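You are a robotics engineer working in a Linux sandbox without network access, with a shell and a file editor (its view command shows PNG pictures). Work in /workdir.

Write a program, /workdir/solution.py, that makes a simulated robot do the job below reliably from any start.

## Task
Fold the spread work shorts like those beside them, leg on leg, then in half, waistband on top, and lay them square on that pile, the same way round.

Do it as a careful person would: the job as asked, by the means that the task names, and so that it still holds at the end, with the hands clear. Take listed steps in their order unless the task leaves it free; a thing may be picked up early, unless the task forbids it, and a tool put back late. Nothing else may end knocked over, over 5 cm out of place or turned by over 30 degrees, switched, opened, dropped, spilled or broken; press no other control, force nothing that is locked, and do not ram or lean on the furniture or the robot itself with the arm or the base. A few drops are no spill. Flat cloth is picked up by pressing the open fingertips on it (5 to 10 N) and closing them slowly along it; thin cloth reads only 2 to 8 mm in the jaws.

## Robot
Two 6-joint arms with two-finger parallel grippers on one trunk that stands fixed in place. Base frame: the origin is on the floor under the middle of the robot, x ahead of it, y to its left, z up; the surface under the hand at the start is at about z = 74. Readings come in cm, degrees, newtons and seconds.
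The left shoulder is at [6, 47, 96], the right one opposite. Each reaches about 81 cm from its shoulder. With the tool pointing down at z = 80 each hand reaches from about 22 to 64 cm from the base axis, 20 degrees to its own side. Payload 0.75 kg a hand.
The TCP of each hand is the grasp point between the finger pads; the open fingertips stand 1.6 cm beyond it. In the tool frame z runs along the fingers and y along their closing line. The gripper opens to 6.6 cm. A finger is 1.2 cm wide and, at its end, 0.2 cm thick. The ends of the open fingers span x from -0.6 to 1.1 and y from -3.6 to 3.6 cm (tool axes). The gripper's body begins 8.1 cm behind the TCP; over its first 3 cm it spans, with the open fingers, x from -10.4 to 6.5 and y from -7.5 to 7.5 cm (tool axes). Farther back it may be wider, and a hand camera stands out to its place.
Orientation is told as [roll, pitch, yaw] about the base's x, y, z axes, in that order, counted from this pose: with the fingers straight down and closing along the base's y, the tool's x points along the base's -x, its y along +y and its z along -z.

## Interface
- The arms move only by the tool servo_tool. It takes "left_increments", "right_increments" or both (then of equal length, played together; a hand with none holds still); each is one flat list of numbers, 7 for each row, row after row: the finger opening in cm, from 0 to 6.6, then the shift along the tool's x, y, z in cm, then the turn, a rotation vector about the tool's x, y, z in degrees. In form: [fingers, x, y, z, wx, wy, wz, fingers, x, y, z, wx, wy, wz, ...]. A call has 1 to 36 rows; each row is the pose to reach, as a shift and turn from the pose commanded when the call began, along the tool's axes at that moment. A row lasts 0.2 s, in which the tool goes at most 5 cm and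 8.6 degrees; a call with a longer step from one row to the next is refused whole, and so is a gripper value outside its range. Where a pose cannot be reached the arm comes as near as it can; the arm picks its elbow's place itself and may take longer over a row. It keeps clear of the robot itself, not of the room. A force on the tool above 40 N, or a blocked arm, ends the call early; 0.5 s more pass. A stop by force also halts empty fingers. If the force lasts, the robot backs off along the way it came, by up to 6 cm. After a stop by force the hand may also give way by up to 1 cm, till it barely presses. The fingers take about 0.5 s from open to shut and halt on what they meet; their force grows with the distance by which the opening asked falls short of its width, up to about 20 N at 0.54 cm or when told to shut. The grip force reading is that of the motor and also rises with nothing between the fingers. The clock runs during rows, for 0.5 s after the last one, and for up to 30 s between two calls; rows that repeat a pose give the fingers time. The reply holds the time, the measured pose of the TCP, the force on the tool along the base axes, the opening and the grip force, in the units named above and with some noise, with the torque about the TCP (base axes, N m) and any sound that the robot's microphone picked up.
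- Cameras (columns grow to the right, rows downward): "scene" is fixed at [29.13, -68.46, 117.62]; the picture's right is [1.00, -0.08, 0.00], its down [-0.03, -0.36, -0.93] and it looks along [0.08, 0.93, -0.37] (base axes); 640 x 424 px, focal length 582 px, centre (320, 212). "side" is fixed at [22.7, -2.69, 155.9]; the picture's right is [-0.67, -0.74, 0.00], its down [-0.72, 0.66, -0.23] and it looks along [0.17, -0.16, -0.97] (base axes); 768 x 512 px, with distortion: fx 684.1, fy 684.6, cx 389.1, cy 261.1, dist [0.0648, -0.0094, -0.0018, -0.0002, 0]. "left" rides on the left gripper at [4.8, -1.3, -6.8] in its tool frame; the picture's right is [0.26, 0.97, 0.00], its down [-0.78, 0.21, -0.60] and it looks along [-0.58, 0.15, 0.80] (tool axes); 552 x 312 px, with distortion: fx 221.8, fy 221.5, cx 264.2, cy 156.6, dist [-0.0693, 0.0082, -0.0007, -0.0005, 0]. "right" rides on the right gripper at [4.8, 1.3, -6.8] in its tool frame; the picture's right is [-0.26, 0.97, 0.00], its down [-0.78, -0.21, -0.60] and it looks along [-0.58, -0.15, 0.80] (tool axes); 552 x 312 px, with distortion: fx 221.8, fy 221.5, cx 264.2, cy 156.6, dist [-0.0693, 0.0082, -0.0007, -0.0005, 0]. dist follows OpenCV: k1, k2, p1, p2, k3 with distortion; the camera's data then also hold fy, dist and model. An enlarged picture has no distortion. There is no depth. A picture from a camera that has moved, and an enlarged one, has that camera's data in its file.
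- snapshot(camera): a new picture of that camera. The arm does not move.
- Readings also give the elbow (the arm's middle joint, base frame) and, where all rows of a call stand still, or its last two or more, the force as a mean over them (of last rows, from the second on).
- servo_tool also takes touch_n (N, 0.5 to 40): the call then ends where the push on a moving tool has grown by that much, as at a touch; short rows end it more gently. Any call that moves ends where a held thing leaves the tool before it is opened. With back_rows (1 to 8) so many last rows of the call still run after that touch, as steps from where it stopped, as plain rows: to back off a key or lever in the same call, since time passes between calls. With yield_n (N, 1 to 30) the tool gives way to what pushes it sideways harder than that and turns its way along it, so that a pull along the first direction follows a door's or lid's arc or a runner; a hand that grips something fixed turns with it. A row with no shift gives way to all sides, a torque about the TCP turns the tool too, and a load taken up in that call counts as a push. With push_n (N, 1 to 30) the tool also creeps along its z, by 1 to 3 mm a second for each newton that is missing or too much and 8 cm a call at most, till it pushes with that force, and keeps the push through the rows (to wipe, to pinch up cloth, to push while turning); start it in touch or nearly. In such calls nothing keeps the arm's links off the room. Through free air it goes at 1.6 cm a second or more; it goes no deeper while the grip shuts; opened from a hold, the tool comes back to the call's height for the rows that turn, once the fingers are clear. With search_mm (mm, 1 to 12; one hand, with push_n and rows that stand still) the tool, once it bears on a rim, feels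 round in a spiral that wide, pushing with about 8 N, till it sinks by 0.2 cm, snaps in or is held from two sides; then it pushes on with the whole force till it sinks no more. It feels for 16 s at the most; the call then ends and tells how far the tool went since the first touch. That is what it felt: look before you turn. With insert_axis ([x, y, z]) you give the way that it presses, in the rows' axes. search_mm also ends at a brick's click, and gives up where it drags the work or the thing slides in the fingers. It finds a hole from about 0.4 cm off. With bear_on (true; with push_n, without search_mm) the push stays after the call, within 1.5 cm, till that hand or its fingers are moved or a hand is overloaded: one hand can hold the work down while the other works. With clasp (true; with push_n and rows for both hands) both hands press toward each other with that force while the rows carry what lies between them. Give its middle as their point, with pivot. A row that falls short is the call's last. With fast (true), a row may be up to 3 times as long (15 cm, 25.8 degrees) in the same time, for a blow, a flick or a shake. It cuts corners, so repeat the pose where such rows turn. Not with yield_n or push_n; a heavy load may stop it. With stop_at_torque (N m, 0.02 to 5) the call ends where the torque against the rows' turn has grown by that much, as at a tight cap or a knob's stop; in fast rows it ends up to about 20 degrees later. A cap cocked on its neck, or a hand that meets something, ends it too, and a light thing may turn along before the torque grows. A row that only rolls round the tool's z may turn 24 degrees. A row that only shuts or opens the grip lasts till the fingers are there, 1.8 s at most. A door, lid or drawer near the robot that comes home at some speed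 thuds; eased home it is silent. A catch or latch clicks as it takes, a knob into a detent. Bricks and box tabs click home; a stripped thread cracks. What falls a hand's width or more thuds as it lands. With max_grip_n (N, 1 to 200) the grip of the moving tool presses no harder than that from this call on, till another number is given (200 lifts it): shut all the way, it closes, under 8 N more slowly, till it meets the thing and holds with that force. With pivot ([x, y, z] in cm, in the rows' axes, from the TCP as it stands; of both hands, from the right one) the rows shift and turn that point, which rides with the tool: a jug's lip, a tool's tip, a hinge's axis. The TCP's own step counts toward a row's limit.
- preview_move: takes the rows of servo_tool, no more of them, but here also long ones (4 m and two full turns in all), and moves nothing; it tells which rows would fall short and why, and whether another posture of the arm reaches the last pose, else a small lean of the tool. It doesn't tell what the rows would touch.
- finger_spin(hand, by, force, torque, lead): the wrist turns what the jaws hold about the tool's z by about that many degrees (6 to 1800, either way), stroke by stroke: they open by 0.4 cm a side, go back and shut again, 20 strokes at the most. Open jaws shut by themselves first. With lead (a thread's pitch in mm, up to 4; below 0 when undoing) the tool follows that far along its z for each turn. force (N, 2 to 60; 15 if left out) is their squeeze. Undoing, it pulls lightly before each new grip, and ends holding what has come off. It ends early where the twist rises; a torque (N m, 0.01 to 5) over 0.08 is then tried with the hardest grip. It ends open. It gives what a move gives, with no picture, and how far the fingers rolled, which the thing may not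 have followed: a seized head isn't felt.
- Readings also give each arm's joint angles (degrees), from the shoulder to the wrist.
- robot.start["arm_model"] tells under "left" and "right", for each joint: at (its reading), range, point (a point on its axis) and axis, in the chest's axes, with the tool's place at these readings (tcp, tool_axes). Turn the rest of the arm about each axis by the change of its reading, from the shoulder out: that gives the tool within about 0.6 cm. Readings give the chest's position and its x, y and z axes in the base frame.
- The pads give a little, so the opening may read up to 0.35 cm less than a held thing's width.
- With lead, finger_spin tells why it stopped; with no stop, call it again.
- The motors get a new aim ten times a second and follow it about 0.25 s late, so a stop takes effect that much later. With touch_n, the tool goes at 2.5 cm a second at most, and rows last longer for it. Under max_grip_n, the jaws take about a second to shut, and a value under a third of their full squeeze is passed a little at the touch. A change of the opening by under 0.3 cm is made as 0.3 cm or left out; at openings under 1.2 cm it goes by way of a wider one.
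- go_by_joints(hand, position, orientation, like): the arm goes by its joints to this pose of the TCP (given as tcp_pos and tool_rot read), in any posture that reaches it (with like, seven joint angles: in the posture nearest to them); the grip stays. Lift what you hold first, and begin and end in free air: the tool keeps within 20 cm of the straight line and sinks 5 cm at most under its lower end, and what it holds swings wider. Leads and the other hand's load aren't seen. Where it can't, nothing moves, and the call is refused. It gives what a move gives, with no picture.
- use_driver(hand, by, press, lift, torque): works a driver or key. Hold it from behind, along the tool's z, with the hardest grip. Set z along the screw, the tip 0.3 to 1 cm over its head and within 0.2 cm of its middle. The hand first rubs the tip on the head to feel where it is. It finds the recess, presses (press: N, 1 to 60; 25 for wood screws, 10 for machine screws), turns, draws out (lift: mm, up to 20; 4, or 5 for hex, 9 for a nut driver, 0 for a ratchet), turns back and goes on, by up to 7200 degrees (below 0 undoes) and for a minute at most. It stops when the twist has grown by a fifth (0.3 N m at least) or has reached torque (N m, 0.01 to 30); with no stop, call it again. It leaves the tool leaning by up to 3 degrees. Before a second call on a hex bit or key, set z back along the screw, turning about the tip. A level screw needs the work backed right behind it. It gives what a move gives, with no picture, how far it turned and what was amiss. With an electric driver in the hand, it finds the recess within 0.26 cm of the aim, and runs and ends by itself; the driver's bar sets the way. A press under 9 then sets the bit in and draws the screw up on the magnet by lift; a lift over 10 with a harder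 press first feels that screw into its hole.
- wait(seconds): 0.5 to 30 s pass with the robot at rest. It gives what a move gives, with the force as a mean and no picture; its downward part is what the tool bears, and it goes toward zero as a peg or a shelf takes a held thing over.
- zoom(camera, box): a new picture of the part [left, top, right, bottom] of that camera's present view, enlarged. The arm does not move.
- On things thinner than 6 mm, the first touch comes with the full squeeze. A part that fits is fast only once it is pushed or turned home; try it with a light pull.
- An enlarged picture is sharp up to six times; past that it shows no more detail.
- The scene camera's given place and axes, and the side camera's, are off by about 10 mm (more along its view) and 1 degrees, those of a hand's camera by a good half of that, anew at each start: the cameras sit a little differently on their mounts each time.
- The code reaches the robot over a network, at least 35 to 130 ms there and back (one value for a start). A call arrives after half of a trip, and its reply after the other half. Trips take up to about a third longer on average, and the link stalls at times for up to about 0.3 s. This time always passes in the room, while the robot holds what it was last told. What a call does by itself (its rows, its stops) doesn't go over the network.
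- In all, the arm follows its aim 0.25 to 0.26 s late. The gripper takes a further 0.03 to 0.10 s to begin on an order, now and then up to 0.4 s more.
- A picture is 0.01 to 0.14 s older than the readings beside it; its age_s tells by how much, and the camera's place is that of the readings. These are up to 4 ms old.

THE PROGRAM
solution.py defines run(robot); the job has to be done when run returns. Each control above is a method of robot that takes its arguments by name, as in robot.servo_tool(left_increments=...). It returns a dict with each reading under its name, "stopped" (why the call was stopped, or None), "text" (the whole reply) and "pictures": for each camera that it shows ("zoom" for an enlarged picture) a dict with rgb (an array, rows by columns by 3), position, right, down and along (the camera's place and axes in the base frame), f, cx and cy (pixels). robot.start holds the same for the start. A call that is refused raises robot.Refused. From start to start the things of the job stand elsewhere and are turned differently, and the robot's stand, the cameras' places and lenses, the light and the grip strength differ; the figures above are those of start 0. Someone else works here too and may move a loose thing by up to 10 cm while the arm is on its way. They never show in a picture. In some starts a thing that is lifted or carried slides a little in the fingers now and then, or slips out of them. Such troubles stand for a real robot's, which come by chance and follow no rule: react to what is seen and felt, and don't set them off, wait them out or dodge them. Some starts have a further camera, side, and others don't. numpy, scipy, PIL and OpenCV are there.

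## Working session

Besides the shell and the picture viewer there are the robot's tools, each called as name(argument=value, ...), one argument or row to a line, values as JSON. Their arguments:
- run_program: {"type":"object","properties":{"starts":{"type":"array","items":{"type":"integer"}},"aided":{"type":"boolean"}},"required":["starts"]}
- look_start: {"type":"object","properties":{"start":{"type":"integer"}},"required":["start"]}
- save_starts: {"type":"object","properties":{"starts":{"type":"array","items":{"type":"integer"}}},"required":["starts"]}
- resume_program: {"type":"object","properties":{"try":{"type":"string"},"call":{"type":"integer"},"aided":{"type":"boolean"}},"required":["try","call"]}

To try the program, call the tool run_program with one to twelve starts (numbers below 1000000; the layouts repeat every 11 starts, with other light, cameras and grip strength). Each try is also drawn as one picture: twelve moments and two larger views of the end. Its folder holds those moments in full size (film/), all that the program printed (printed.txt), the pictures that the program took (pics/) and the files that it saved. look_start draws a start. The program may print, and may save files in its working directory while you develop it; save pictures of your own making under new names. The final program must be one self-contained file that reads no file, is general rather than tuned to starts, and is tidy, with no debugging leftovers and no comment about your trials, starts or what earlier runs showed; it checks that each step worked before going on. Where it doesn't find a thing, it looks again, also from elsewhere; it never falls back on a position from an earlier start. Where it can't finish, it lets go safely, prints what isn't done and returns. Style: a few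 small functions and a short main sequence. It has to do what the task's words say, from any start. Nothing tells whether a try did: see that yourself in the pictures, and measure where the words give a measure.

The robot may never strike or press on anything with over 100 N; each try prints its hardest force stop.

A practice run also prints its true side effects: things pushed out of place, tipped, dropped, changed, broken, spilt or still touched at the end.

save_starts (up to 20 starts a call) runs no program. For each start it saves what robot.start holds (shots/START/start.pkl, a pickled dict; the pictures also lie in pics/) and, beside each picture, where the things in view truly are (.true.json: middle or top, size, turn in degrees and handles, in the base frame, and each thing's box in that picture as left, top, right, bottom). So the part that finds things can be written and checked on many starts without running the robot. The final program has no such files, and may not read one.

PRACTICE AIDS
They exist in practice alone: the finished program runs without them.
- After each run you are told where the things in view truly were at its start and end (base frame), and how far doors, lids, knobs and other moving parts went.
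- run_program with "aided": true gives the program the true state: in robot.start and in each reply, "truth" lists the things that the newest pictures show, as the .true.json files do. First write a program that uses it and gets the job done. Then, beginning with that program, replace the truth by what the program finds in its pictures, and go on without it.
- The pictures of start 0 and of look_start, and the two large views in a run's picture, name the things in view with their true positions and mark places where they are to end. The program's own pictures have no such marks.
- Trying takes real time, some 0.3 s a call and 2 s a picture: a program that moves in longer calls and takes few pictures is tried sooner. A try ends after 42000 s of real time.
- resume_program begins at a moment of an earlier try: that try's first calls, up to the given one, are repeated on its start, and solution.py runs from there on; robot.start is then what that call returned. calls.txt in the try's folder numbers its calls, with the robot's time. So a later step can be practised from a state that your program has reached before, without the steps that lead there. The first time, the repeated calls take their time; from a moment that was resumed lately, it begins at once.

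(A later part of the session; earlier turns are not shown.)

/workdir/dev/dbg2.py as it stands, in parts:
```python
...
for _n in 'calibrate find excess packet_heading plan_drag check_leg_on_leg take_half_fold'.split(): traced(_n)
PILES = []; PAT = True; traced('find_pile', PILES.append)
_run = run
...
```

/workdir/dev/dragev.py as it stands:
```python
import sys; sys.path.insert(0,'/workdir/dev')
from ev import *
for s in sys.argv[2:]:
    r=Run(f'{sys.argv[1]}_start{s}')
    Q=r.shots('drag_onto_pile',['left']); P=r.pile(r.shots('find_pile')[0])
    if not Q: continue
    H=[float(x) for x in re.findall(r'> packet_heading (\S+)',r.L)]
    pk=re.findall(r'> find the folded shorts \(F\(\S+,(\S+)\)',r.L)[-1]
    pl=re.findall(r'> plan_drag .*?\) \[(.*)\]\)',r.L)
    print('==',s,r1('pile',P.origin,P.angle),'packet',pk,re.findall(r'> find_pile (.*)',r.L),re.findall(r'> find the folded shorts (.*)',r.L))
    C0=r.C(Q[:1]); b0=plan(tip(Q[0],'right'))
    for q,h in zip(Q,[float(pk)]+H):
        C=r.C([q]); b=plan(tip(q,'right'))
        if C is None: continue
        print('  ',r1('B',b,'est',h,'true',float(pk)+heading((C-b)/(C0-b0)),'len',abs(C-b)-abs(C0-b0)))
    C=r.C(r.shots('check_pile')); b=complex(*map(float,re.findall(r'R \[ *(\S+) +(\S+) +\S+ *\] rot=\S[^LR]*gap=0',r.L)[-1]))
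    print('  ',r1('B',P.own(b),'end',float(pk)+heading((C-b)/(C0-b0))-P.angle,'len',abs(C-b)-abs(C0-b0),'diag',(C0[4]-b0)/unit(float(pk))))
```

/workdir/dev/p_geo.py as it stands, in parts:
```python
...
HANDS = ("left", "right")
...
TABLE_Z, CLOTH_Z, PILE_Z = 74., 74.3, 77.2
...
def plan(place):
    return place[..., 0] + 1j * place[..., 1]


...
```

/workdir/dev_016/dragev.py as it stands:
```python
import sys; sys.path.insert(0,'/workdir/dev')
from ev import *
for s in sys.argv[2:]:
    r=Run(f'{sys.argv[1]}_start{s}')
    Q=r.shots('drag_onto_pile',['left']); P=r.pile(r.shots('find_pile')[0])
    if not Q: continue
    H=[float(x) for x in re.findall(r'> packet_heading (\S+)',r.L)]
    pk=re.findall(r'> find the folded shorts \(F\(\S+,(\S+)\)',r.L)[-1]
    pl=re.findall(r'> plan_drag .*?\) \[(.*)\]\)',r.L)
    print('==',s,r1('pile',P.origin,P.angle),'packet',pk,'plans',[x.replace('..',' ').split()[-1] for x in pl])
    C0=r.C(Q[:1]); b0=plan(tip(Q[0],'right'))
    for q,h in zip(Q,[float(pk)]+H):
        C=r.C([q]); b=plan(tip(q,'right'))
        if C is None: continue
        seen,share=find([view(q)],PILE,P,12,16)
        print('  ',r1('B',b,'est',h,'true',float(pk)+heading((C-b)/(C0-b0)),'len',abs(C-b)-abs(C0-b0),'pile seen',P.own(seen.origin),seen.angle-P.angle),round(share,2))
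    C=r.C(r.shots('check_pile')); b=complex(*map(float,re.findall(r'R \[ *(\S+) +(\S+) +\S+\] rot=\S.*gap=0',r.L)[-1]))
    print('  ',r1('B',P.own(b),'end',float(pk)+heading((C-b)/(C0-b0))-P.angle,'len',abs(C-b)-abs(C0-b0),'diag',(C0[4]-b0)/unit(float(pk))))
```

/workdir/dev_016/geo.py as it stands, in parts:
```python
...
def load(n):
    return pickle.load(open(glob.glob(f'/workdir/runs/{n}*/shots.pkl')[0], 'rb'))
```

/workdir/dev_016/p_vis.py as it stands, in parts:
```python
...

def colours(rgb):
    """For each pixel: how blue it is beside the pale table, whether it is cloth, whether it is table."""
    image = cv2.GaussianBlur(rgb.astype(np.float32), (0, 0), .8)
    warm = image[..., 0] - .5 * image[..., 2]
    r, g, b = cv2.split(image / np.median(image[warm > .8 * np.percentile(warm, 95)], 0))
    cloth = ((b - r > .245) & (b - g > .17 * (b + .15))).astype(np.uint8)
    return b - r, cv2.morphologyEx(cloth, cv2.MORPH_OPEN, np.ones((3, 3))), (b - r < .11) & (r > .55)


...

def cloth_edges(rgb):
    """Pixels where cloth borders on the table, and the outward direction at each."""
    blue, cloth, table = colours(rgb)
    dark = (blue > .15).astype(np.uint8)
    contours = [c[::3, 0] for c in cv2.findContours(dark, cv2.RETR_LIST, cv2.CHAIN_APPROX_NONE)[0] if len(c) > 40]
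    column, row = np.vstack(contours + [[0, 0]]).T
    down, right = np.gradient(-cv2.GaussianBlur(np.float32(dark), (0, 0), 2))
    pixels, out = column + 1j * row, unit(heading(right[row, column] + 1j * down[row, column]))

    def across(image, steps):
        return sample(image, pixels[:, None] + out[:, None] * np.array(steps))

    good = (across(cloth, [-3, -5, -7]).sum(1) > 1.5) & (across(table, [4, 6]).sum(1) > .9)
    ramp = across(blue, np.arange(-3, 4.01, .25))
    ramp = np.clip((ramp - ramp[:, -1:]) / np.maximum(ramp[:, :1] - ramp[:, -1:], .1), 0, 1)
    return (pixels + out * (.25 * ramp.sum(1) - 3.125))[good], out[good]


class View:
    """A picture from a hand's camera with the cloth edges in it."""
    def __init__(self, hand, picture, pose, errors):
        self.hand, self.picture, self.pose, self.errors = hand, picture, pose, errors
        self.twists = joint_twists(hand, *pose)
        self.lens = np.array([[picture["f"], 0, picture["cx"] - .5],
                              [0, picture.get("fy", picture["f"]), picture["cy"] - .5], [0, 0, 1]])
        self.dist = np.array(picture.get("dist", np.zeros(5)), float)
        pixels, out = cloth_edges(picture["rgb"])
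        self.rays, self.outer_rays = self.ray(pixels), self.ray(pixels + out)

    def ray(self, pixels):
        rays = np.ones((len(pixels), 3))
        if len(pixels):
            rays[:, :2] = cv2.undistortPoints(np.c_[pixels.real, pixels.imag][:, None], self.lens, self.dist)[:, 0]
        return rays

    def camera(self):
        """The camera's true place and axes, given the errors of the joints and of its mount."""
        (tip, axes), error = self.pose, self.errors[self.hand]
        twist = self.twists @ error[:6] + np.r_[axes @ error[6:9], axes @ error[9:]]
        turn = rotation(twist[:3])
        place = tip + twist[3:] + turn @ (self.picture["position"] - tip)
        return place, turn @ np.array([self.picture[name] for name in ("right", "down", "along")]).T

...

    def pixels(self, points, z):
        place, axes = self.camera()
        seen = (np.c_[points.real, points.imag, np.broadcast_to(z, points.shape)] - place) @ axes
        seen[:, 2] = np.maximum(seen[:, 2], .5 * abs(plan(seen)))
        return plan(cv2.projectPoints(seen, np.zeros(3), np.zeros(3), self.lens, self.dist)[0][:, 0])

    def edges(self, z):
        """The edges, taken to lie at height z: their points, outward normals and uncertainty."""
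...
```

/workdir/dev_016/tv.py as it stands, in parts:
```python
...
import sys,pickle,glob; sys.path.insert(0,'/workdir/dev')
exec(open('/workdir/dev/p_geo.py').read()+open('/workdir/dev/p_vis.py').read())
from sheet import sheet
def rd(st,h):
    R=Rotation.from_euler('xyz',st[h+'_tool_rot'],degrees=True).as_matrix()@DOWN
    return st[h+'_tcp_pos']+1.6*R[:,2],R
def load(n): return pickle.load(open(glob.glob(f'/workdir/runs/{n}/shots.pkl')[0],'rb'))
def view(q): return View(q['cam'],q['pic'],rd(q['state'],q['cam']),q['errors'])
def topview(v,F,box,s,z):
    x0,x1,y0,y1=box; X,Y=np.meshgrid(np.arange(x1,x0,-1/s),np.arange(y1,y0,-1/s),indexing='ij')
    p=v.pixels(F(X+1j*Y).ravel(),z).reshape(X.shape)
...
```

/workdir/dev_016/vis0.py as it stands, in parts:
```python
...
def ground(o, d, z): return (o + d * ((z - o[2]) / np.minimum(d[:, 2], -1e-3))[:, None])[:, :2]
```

View /workdir/view/s.png

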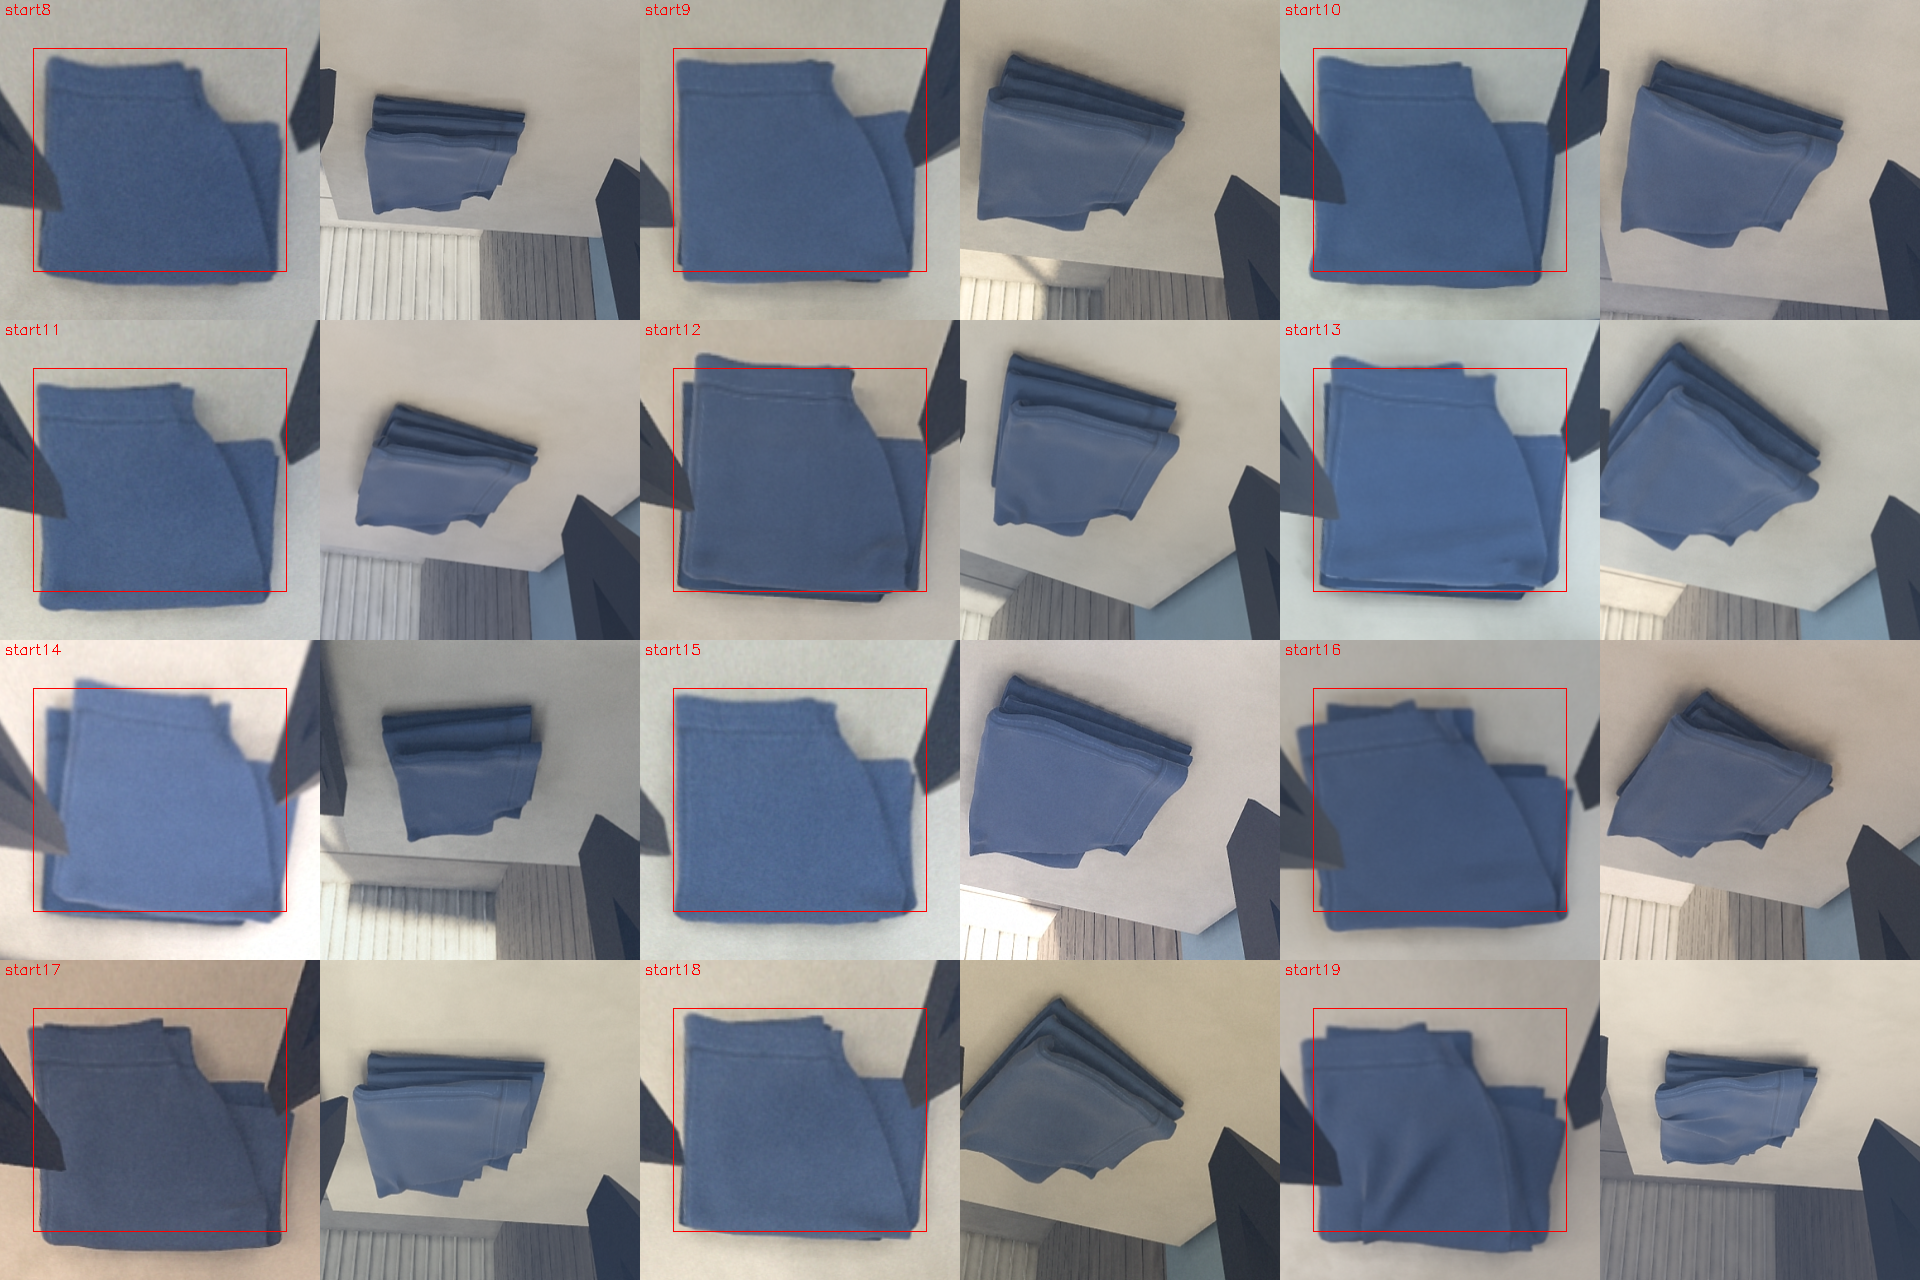

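```bash
cd /workdir; sed -n '67,68p' runs/017_start9/calls.txt | cut -c1-400; cat > /tmp/w.py <<'E'
import sys; sys.path.insert(0,'/workdir/dev')
from ev import *
import os
def white_old(rgb):
    image = cv2.GaussianBlur(rgb.astype(np.float32), (0, 0), .8)
    warm = image[..., 0] - .5 * image[..., 2]
    return np.median(image[warm > .8 * np.percentile(warm, 95)], 0)
def white_new(v):
    rgb=v.picture['rgb']; rows,cols=np.mgrid[:rgb.shape[0]:6,:rgb.shape[1]:6].reshape(2,-1)
    g=v.ground(v.ray(cols+1j*rows),TABLE_Z); c=rgb[rows,cols][(abs(g.real-52)<28)&(abs(g.imag+7)<63)].astype(float)
    warm=c[:,0]-.5*c[:,2]
    return np.median(c[warm>.7*np.percentile(warm,90)],0),len(c),(warm>.7*np.percentile(warm,90)).sum()
for d in sorted(glob.glob('/workdir/runs/01[67]_start*')):
    S=load(os.path.basename(d)); out=[]
    for q in S:
        if q['cam'] in HANDS and not q['zoom']:
            v=view(q); a=white_old(q['pic']['rgb']); b,n,m=white_new(v)
            if abs(a/b-1).max()>.08 or m<150: out.append(f"   {q['tag']} {q['cam']} #{q['call']} old {a} new {b} n={n} m={m} edges {len(v.rays)}")
    print(os.path.basename(d)); print('\n'.join(out))
E
python3 /tmp/w.py
```

```text
67 97.3 s servo_tool
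68 97.3 s snapshot
016_start0
   survey left #8 old [232.3 234.5 225.9] new [157. 153. 143.] n=1515 m=882 edges 0
   survey left #14 old [235.  237.8 230. ] new [154. 150. 142.] n=1994 m=695 edges 0
   drag_onto_pile left #71 old [227.7 230.7 222.7] new [155. 151. 143.] n=1391 m=1112 edges 0
   drag_onto_pile left #75 old [187.  177.5 164.3] new [164. 160. 151.] n=1055 m=886 edges 79
016_start1

016_start10

016_start2

016_start29

016_start3

016_start4

016_start5

016_start6

016_start7

016_start8

016_start9
   survey left #8 old [250.6 244.8 226.6] new [190. 181. 163.] n=1482 m=373 edges 0
   drag_onto_pile left #74 old [235.6 227.4 209.6] new [175. 167. 150.] n=1223 m=967 edges 0
017_start10

017_start11

017_start12

017_start13

017_start14
   survey left #8 old [231.2 237.7 232. ] new [168. 167. 162.] n=1507 m=733 edges 0
   survey left #14 old [237.5 244.6 239.8] new [176. 176. 171.] n=1980 m=509 edges 0
   drag_onto_pile left #70 old [246.4 251.5 246.1] new [183. 183. 178.] n=1247 m=994 edges 0
   drag_onto_pile left #72 old [214.  220.2 214.7] new [154. 154. 150.] n=1120 m=963 edges 0
017_start15
   survey right #3 old [242.1 240.  220.8] new [172. 173. 167.] n=3671 m=989 edges 86
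   survey left #8 old [250.4 245.1 236.1] new [175. 169. 164.] n=1453 m=325 edges 0
   survey left #14 old [251.  244.9 236.6] new [176. 170. 166.] n=1984 m=437 edges 0
   drag_onto_pile left #68 old [247.2 239.2 230.6] new [170. 163. 159.] n=1429 m=1050 edges 0
   drag_onto_pile left #72 old [245.6 235.2 225.4] new [176. 170. 165.] n=1458 m=1103 edges 0
017_start16

017_start17

017_start18

017_start19

017_start8

017_start9
   survey left #8 old [250.6 244.7 226.6] new [190.  180.5 163. ] n=1481 m=378 edges 0
```

```bash
cd /workdir; python3 - <<'E'
import re
s=open('dev/p_vis.py').read()
s=s.replace('''def colours(rgb):
    """For each pixel: how blue it is beside the pale table, whether it is cloth, whether it is table."""
    image = cv2.GaussianBlur(rgb.astype(np.float32), (0, 0), .8)
    warm = image[..., 0] - .5 * image[..., 2]
    r, g, b = cv2.split(image / np.median(image[warm > .8 * np.percentile(warm, 95)], 0))
''','''def colours(rgb, white):
    """For each pixel: how blue it is beside the table's colour, whether it is cloth, whether it is table."""
    r, g, b = cv2.split(cv2.GaussianBlur(np.float32(rgb / white), (0, 0), .8))
''')
s=s.replace('''def cloth_edges(rgb):''','''def cloth_edges(rgb, white):''').replace("blue, cloth, table = colours(rgb)","blue, cloth, table = colours(rgb, white)")
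s=s.replace('''        pixels, out = cloth_edges(picture["rgb"])
''','''        pixels, out = cloth_edges(picture["rgb"], self.table_colour())
''')
s=s.replace('''    def ray(self, pixels):''','''    def table_colour(self):
        """The colour of the pale pixels in the work area; the room beyond it may be much brighter."""
        rgb = self.picture["rgb"]
        row, column = np.mgrid[:rgb.shape[0]:6, :rgb.shape[1]:6].reshape(2, -1)
        place = self.ground(self.ray(column + 1j * row), TABLE_Z)
        inside = (abs(place.real - 52) < 28) & (abs(place.imag + 7) < 63)
        seen = np.float32(rgb[row, column][inside | (inside.sum() < 50)])
        warmth = np.maximum(seen[:, 0] - .5 * seen[:, 2], 0)
        return np.maximum(np.median(seen[warmth >= .7 * np.percentile(warmth, 90)], 0), 1)

    def ray(self, pixels):''')
s=s.replace('''    def pixels(self, points, z):
        place, axes = self.camera()
        seen = (np.c_[points.real, points.imag, np.broadcast_to(z, points.shape)] - place) @ axes
        seen[:, 2] = np.maximum(seen[:, 2], .5 * abs(plan(seen)))
        return plan(cv2.projectPoints(seen, np.zeros(3), np.zeros(3), self.lens, self.dist)[0][:, 0])

''','')
open('dev/p_vis.py','w').write(s)
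t=open('dev/tv.py').read()
t=t.replace("from sheet import sheet\n",'''from sheet import sheet
def _pixels(self, points, z):
    place, axes = self.camera()
    seen = (np.c_[points.real, points.imag, np.broadcast_to(z, points.shape)] - place) @ axes
    seen[:, 2] = np.maximum(seen[:, 2], .5 * abs(plan(seen)))
    return plan(cv2.projectPoints(seen, np.zeros(3), np.zeros(3), self.lens, self.dist)[0][:, 0])
View.pixels=_pixels
''',1)
open('dev/tv.py','w').write(t)
E
sed -i 's/PAT = True/PAT = False/' dev/dbg2.py
cat > /tmp/w.py <<'E'
import sys; sys.path.insert(0,'/workdir/dev')
from ev import *
import os
for d in sorted(glob.glob('/workdir/runs/01[67]_start*')):
    S=load(os.path.basename(d)); print(os.path.basename(d),[len(view(q).rays) for q in S if q['cam'] in HANDS and not q['zoom']])
E
python3 /tmp/w.py; python3 dev/dragev.py 017 8 9 10 11 12 13 14 15 16 17 18 19 | cut -c1-200
```

```text
016_start0 [181, 240, 227, 211, 222, 180, 158, 200, 303, 187, 160, 206, 157, 159, 160, 133, 154, 144, 115, 145, 130, 151, 168, 116, 68, 96, 80, 130, 131]
016_start1 [188, 257, 234, 288, 227, 278, 253, 170, 234, 266, 182, 221, 152, 159, 151, 140, 149, 149, 149, 149, 207]
016_start10 [138, 324, 215, 236, 240, 273, 181, 252, 208, 204, 161, 237, 170, 188, 185, 141, 144, 156, 112, 182, 142, 176, 216, 101, 114, 100, 89, 140, 137]
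016_start2 [211, 226, 225, 254, 221, 242, 189, 268, 228, 232, 152, 217, 159, 200, 188, 139, 149, 153, 131, 195, 149, 153, 214, 102, 93, 87, 69, 142, 143]
016_start29 [160, 220, 222, 245, 221, 195, 176, 229, 194, 233, 154, 216, 163, 114, 116, 96, 131, 110, 111, 171, 122, 143, 205, 77, 78, 57, 65, 140, 140]
016_start3 [178, 221, 175, 214, 192, 185, 137, 210, 109, 122, 130, 227, 159, 176, 158, 174, 160, 167, 158, 175, 165]
016_start4 [126, 316, 238, 248, 231, 299, 244, 309, 228, 257, 182, 233, 155, 214, 190, 134, 133, 161, 160, 190, 163, 157, 223, 104, 89, 92, 71, 150, 150]
016_start5 [79, 257, 175, 258, 190, 238, 137, 268, 152, 275, 94, 241, 163, 199, 192, 141, 135, 148, 102, 139, 132, 161, 180, 81, 54, 74, 46, 137, 138]
016_start6 [248, 190, 219, 199, 293, 175, 177, 244, 187, 247, 191, 239, 169, 194, 167, 191, 170, 189, 164, 192, 214]
016_start7 [116, 218, 208, 244, 228, 189, 165, 191, 177, 161, 156, 204, 150, 118, 106, 99, 145, 117, 67, 166, 77, 121, 196, 105, 92, 79, 62, 140, 141]
016_start8 [181, 153, 189, 207, 217, 226, 159, 213, 306, 159, 138, 207, 162, 182, 158, 131, 143, 164, 140, 151, 154, 208, 184, 93, 115, 104, 79, 144, 134]
016_start9 [169, 258, 220, 239, 222, 257, 199, 228, 224, 273, 167, 276, 190, 194, 173, 137, 169, 185, 187, 182, 184, 190, 212, 112, 101, 99, 85, 140, 139]
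017_start10 [138, 324, 217, 236, 238, 275, 181, 244, 210, 210, 166, 237, 173, 190, 186, 137, 155, 165, 125, 164, 206, 101, 116, 101, 90, 162, 165, 163]
017_start11 [175, 266, 229, 226, 151, 170, 165, 241, 272, 201, 136, 231, 164, 112, 116, 137, 120, 185, 98, 123, 170, 108, 65, 84, 63, 165, 164, 166]
017_start12 [103, 285, 228, 298, 226, 319, 248, 302, 234, 261, 152, 210, 161, 169, 173, 143, 173, 186, 142, 100, 186, 95, 93, 84, 62, 164, 154, 171]
017_start13 [211, 267, 223, 246, 209, 273, 199, 252, 223, 244, 170, 259, 170, 197, 176, 157, 173, 178, 161, 156, 218, 101, 87, 94, 65, 170, 168, 161]
017_start14 [217, 145, 193, 212, 224, 190, 175, 202, 109, 130, 149, 183, 162, 166, 140, 135, 138, 167, 115, 162, 177, 99, 96, 97, 67, 160, 149, 113]
017_start15 [156, 287, 259, 264, 233, 265, 246, 242, 243, 226, 197, 193, 162, 142, 140, 140, 139, 199, 148, 129, 204, 147, 105, 108, 109, 184, 183, 187]
017_start16 [131, 181, 230, 251, 193, 188, 179, 165, 213, 242, 178, 199, 167, 148, 131, 165, 141, 172, 167, 130, 193, 110, 86, 90, 69, 160, 160, 160]
017_start17 [143, 277, 194, 214, 269, 172, 180, 251, 210, 226, 172, 232, 177, 194, 185, 149, 146, 166, 142, 222, 224, 103, 104, 91, 81, 167, 168, 170]
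017_start18 [154, 228, 196, 246, 187, 230, 133, 249, 154, 274, 107, 247, 157, 165, 159, 139, 140, 152, 137, 136, 199, 65, 46, 79, 39, 171, 170, 113]
017_start19 [190, 167, 179, 190, 205, 199, 161, 203, 302, 157, 135, 198, 154, 181, 168, 136, 143, 154, 140, 200, 173, 97, 94, 91, 73, 150, 143, 146]
017_start8 [180, 150, 190, 206, 207, 231, 156, 214, 315, 165, 135, 204, 158, 161, 147, 142, 158, 163, 156, 179, 184, 100, 91, 79, 69, 166, 168, 167]
017_start9 [169, 258, 219, 240, 223, 252, 199, 230, 225, 272, 171, 275, 180, 202, 176, 180, 184, 185, 172, 183, 202, 112, 103, 95, 84, 178, 179, 183]
== 8 pile (44.1-64.7j) 1.0 packet 9.6 ['F((43.6-64.6j),0.6)'] ['(F((61.6+19.8j),9.6) 1.0)']
   B (40.9-7.5j) est 9.6 true [9.6 9.6 9.6 9.6 9.6] len [0. 0. 0. 0. 0.]
   B (52.2-46.4j) est 41.1 true [41.7 40.  41.2 41.2 42.2] len [ 0.5 -0.1 -0.5 -0.9 -1.1]
   B (47.8-60.2j) est 28.9 true [39.3 28.6 26.6 26.3 26.9] len [ 1.2 -0.3  0.2 -0.3 -0.4]
   B (39.8-67.8j) est 9.9 true [17.7 12.4  9.9  8.9  9.2] len [ 6.   0.7 -0.1  0.2  0.2]
   B (-12.9-9.2j) end [ 8.1  2.2 -0.6 -0.7 -2.1] len [5.8 0.6 1.5 0.5 0.7] diag (24.1+23j)
== 9 pile (43.2-47.8j) -7.4 packet 7.6 ['F((43.1-47.6j),-7.7)'] ['(F((62.9+21j),7.6) 1.0)']
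   B (41.2-7.4j) est 7.6 true [7.6 7.6 7.6 7.6 7.6] len [0. 0. 0. 0. 0.]
   B (52-32.5j) est 39.6 true [42.1 36.6 39.  38.6 40.4] len [-2.2 -0.  -1.1 -1.4 -1.6]
   B (46.7-45.8j) est 20.1 true [33.8 24.2 20.9 20.7 21.5] len [-1.9 -0.2 -0.5 -0.4 -0.8]
   B (38.3-51.3j) est 0.5 true [5.7 5.1 3.9 2.1 2.8] len [ 3.7  1.  -0.6 -0.1 -0.3]
   B (-12.8-9.9j) end [ 4.7  3.4  1.  -0.  -0.7] len [3.7 1.1 1.  0.1 0.4] diag (24.3+24.8j)
== 10 pile (41.5-44j) -8.7 packet 8.6 ['F((41.3-43.9j),-8.7)'] ['(F((63+20.8j),8.6) 1.0)']
   B (40.7-6j) est 8.6 true [8.6 8.6 8.6 8.6 8.6] len [0. 0. 0. 0. 0.]
   B (50.2-26.4j) est 39.7 true [38.6 39.6 40.7 40.9 41.4] len [-0.6 -0.3 -0.9 -1.  -0.8]
   B (45.4-40.3j) est 25.5 true [34.4 29.  25.7 26.2 25.5] len [ 0.4 -0.4 -0.5 -0.2 -0.1]
   B (36.2-47.1j) est 5.6 true [12.8 10.8  8.2  6.9  6.1] len [ 5.   0.4 -0.5  0.2  0.4]
   B (-13.9-9.1j) end [9.  6.7 3.4 2.1 0.5] len [5.1 0.8 0.9 0.3 1.2] diag (25.5+23.2j)
== 11 pile (54.4-59.7j) -4.2 packet 7.6 ['F((53.9-59.8j),-4.2)'] ['(F((63.3+20.4j),7.6) 1.0)']
   B (41.1-7.8j) est 7.6 true [7.6 7.6 7.6 7.6 7.6] len [0. 0. 0. 0. 0.]
   B (62.1-42.4j) est 48.6 true [47.7 49.5 51.9 52.  54. ] len [-0.4 -0.1 -1.2 -1.2 -1.7]
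   B (57.2-57.7j) est 28.7 true [32.4 33.3 28.5 29.6 29.2] len [ 2.4  0.6 -0.2  0.6 -0.4]
   B (48.8-64.7j) est 9.0 true [ 2.8 13.3 11.8  9.4 10.6] len [ 6.3  1.1 -0.2  1.2  0.3]
   B (-13.7-10.1j) end [-4.9  5.6  2.7  1.6  1.3] len [6.6 1.5 1.2 1.1 1. ] diag (25.3+24j)
== 12 pile (55.8-40.3j) 14.2 packet 3.5 ['F((55.7-40.2j),14.3)'] ['(F((63.3+19.2j),3.5) 1.0)']
   B (40.8-7.5j) est 3.5 true [3.5 3.5 3.5 3.5 3.5] len [0. 0. 0. 0. 0.]
   B (56.4-23.5j) est 53.7 true [42.9 44.6 46.  45.9 47.9] len [-0.2  0.8 -1.  -0.9 -1.4]
   B (59.7-36j) est 39.7 true [48.3 44.9 40.1 39.8 40.4] len [ 1.4  1.1  0.1  0.3 -0.1]
   B (53-44.5j) est 16.5 true [27.8 20.9 17.3 16.8 16.9] len [ 3.6  1.9 -0.4  0.4  0.2]
   B (-11.6-10j) end [ 5.8 -1.4 -5.8 -6.4 -7.4] len [3.5 1.9 1.1 0.7 0.7] diag (23.1+24.9j)
== 13 pile (49.2-42.4j) -14.9 packet 8.0 ['F((49.2-42.3j),-14.6)'] ['(F((61.1+19.8j),8.0) 1.0)']
   B (41.1-7.3j) est 8.0 true [8. 8. 8. 8. 8.] len [0. 0. 0. 0. 0.]
   B (58.8-28.3j) est 47.1 true [45.  45.4 48.2 47.8 50.1] len [-0.4 -0.4 -1.4 -1.3 -1.6]
   B (56.2-40.7j) est 25.8 true [32.8 29.2 25.9 25.9 26.3] len [-0.1 -0.5  0.2  0.2 -0.1]
   B (46.6-45.9j) est -2.6 true [ 4.   1.8 -1.  -0.8 -1.3] len [ 1.6  0.1 -0.4 -0.   0.4]
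   B (-11.1-9.3j) end [-0.1 -0.3 -3.8 -3.7 -5.7] len [4.2 0.7 1.6 1.1 1.3] diag (22.7+23j)
== 14 pile (42.9-58.2j) 12.1 packet 7.8 ['F((42.3-58.5j),12.3)'] ['(F((62.7+20.2j),7.8) 1.0)']
   B (41-7.7j) est 7.8 true [7.8 7.8 7.8 7.8 7.8] len [0. 0. 0. 0. 0.]
   B (46.5-37.9j) est 27.5 true [26.8 29.2 31.3 30.9 33.2] len [ 0.5  0.6 -0.9 -0.9 -1.7]
   B (43.3-53.8j) est 32.7 true [28.4 26.9 24.7 24.3 25.4] len [-0.4  0.3 -0.4 -0.2 -0.8]
   B (40.2-63.7j) est 26.9 true [24.8 21.  19.3 18.2 19.2] len [ 2.   0.6 -0.6  0.4 -0.4]
   B (-13.1-9.7j) end [-1.3 -5.1 -8.4 -9.  -9.3] len [3.1 1.7 1.2 1.  0.7] diag (24.6+23.6j)
== 15 pile (52.6-43j) 1.8 packet 8.4 ['F((52.4-42.6j),1.7)'] ['(F((62.6+20.8j),8.4) 1.0)']
   B (41-7.7j) est 8.4 true [8.4 8.4 8.4 8.4 8.4] len [0. 0. 0. 0. 0.]
   B (55.2-26.5j) est 51.3 true [40.8 43.3 46.4 46.3 48.7] len [-0.6 -0.3 -1.8 -1.7 -2.1]
   B (56.3-40.2j) est 36.2 true [42.1 39.8 36.4 35.9 36.4] len [ 0.5  0.1 -0.5 -0.7 -0.7]
   B (47.6-48.2j) est 14.2 true [13.1 15.6 14.9 13.1 12.9] len [ 3.8  0.9 -0.7 -0.5 -0.4]
   B (-13-9.7j) end [ 0.5  3.3  0.7 -0.2 -1.2] len [4.3 1.5 0.9 0.1 0.4] diag (24.7+24.4j)
== 16 pile (53.6-49.2j) -15.0 packet 12.7 ['F((53.2-49.2j),-15.5)'] ['(F((60.9+22.9j),12.7) 1.0)']
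   B (40.9-7.5j) est 12.7 true [12.7 12.7 12.7 12.7 12.7] len [0. 0. 0. 0. 0.]
   B (63-36.7j) est 57.7 true [57.2 55.5 57.7 57.4 58.4] len [-1.8  0.5 -0.9 -1.1 -1.1]
   B (57.7-47.9j) est 34.0 true [46.8 39.5 34.8 33.9 32.8] len [ 0.2  0.9  1.2  0.2 -0.1]
   B (48.2-55.3j) est 11.6 true [15.8 17.7 14.6 11.9 11.5] len [3.6 1.7 2.1 1.  0.2]
   B (-13.5-11.1j) end [13.1 14.8 10.5  8.7  6.8] len [4.3 2.2 2.8 1.2 1.4] diag (25.3+24.5j)
== 17 pile (42.7-52j) 5.0 packet 12.0 ['F((42.6-51.9j),5.2)'] ['(F((61.4+22.4j),12.0) 1.0)']
   B (40.9-8j) est 12.0 true [12. 12. 12. 12. 12.] len [0. 0. 0. 0. 0.]
   B (46.7-34.6j) est 34.9 true [34.  33.7 37.  36.5 38.1] len [-0.1  0.2 -1.1 -1.  -1.4]
   B (44.7-49.1j) est 29.6 true [36.1 33.5 30.4 29.7 31.1] len [ 0.5  0.2 -0.8 -0.3 -1. ]
   B (37.1-56.3j) est 12.3 true [15.4 17.2 14.7 13.5 14.8] len [ 4.5  1.1 -0.7  0.4 -0.2]
   B (-13.8-10.2j) end [5.1 6.2 2.7 2.6 2.2] len [4.5 1.1 0.4 0.4 0.2] diag (25.4+24j)
== 18 pile (50.5-45.5j) -18.6 packet 8.7 ['F((50.6-45.4j),-18.6)'] ['(F((62.3+20j),8.7) 1.0)']
   B (41.2-7.4j) est 8.7 true [8.7 8.7 8.7 8.7 8.7] len [0. 0. 0. 0. 0.]
   B (61.2-31.6j) est 50.6 true [46.9 49.7 52.8 52.6 54.8] len [-0.3 -0.2 -1.6 -1.6 -1.9]
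   B (55.7-44.5j) est 24.0 true [35.5 26.3 23.6 24.7 24.6] len [ 0.3 -0.2 -0.7 -0.1 -0.8]
   B (45.6-50.2j) est -3.2 true [-0.7  1.9  0.6 -1.1 -0.5] len [ 4.5 -0.1 -0.9  0.1 -0.3]
   B (-12.5-9.1j) end [-4.8  0.9 -0.7 -0.9 -1.4] len [6.7 1.1 0.3 0.2 0.2] diag (24.1+23j)
== 19 pile (44-64.9j) 0.6 packet 13.9 ['F((43.4-65j),0.2)'] ['(F((61.1+21.8j),13.9) 1.0)']
   B (40.7-8j) est 13.9 true [13.9 13.9 13.9 13.9 13.9] len [0. 0. 0. 0. 0.]
   B (50.2-46.1j) est 45.9 true [43.3 42.5 45.5 45.4 46. ] len [-0.3 -0.2  0.2 -0.1 -0.3]
   B (46-60.9j) est 33.7 true [58.1 41.1 33.9 34.6 33.5] len [ 2.8 -1.1  0.6  0.8  0.4]
   B (37.3-69.9j) est 15.3 true [42.6 23.1 18.4 16.8 16.9] len [2.9 0.8 1.3 2.  1.2]
   B (-14.6-9.7j) end [31.7 11.7  6.8  7.4  5.5] len [3.1 1.1 2.2 1.7 2. ] diag (26.1+22.8j)
```

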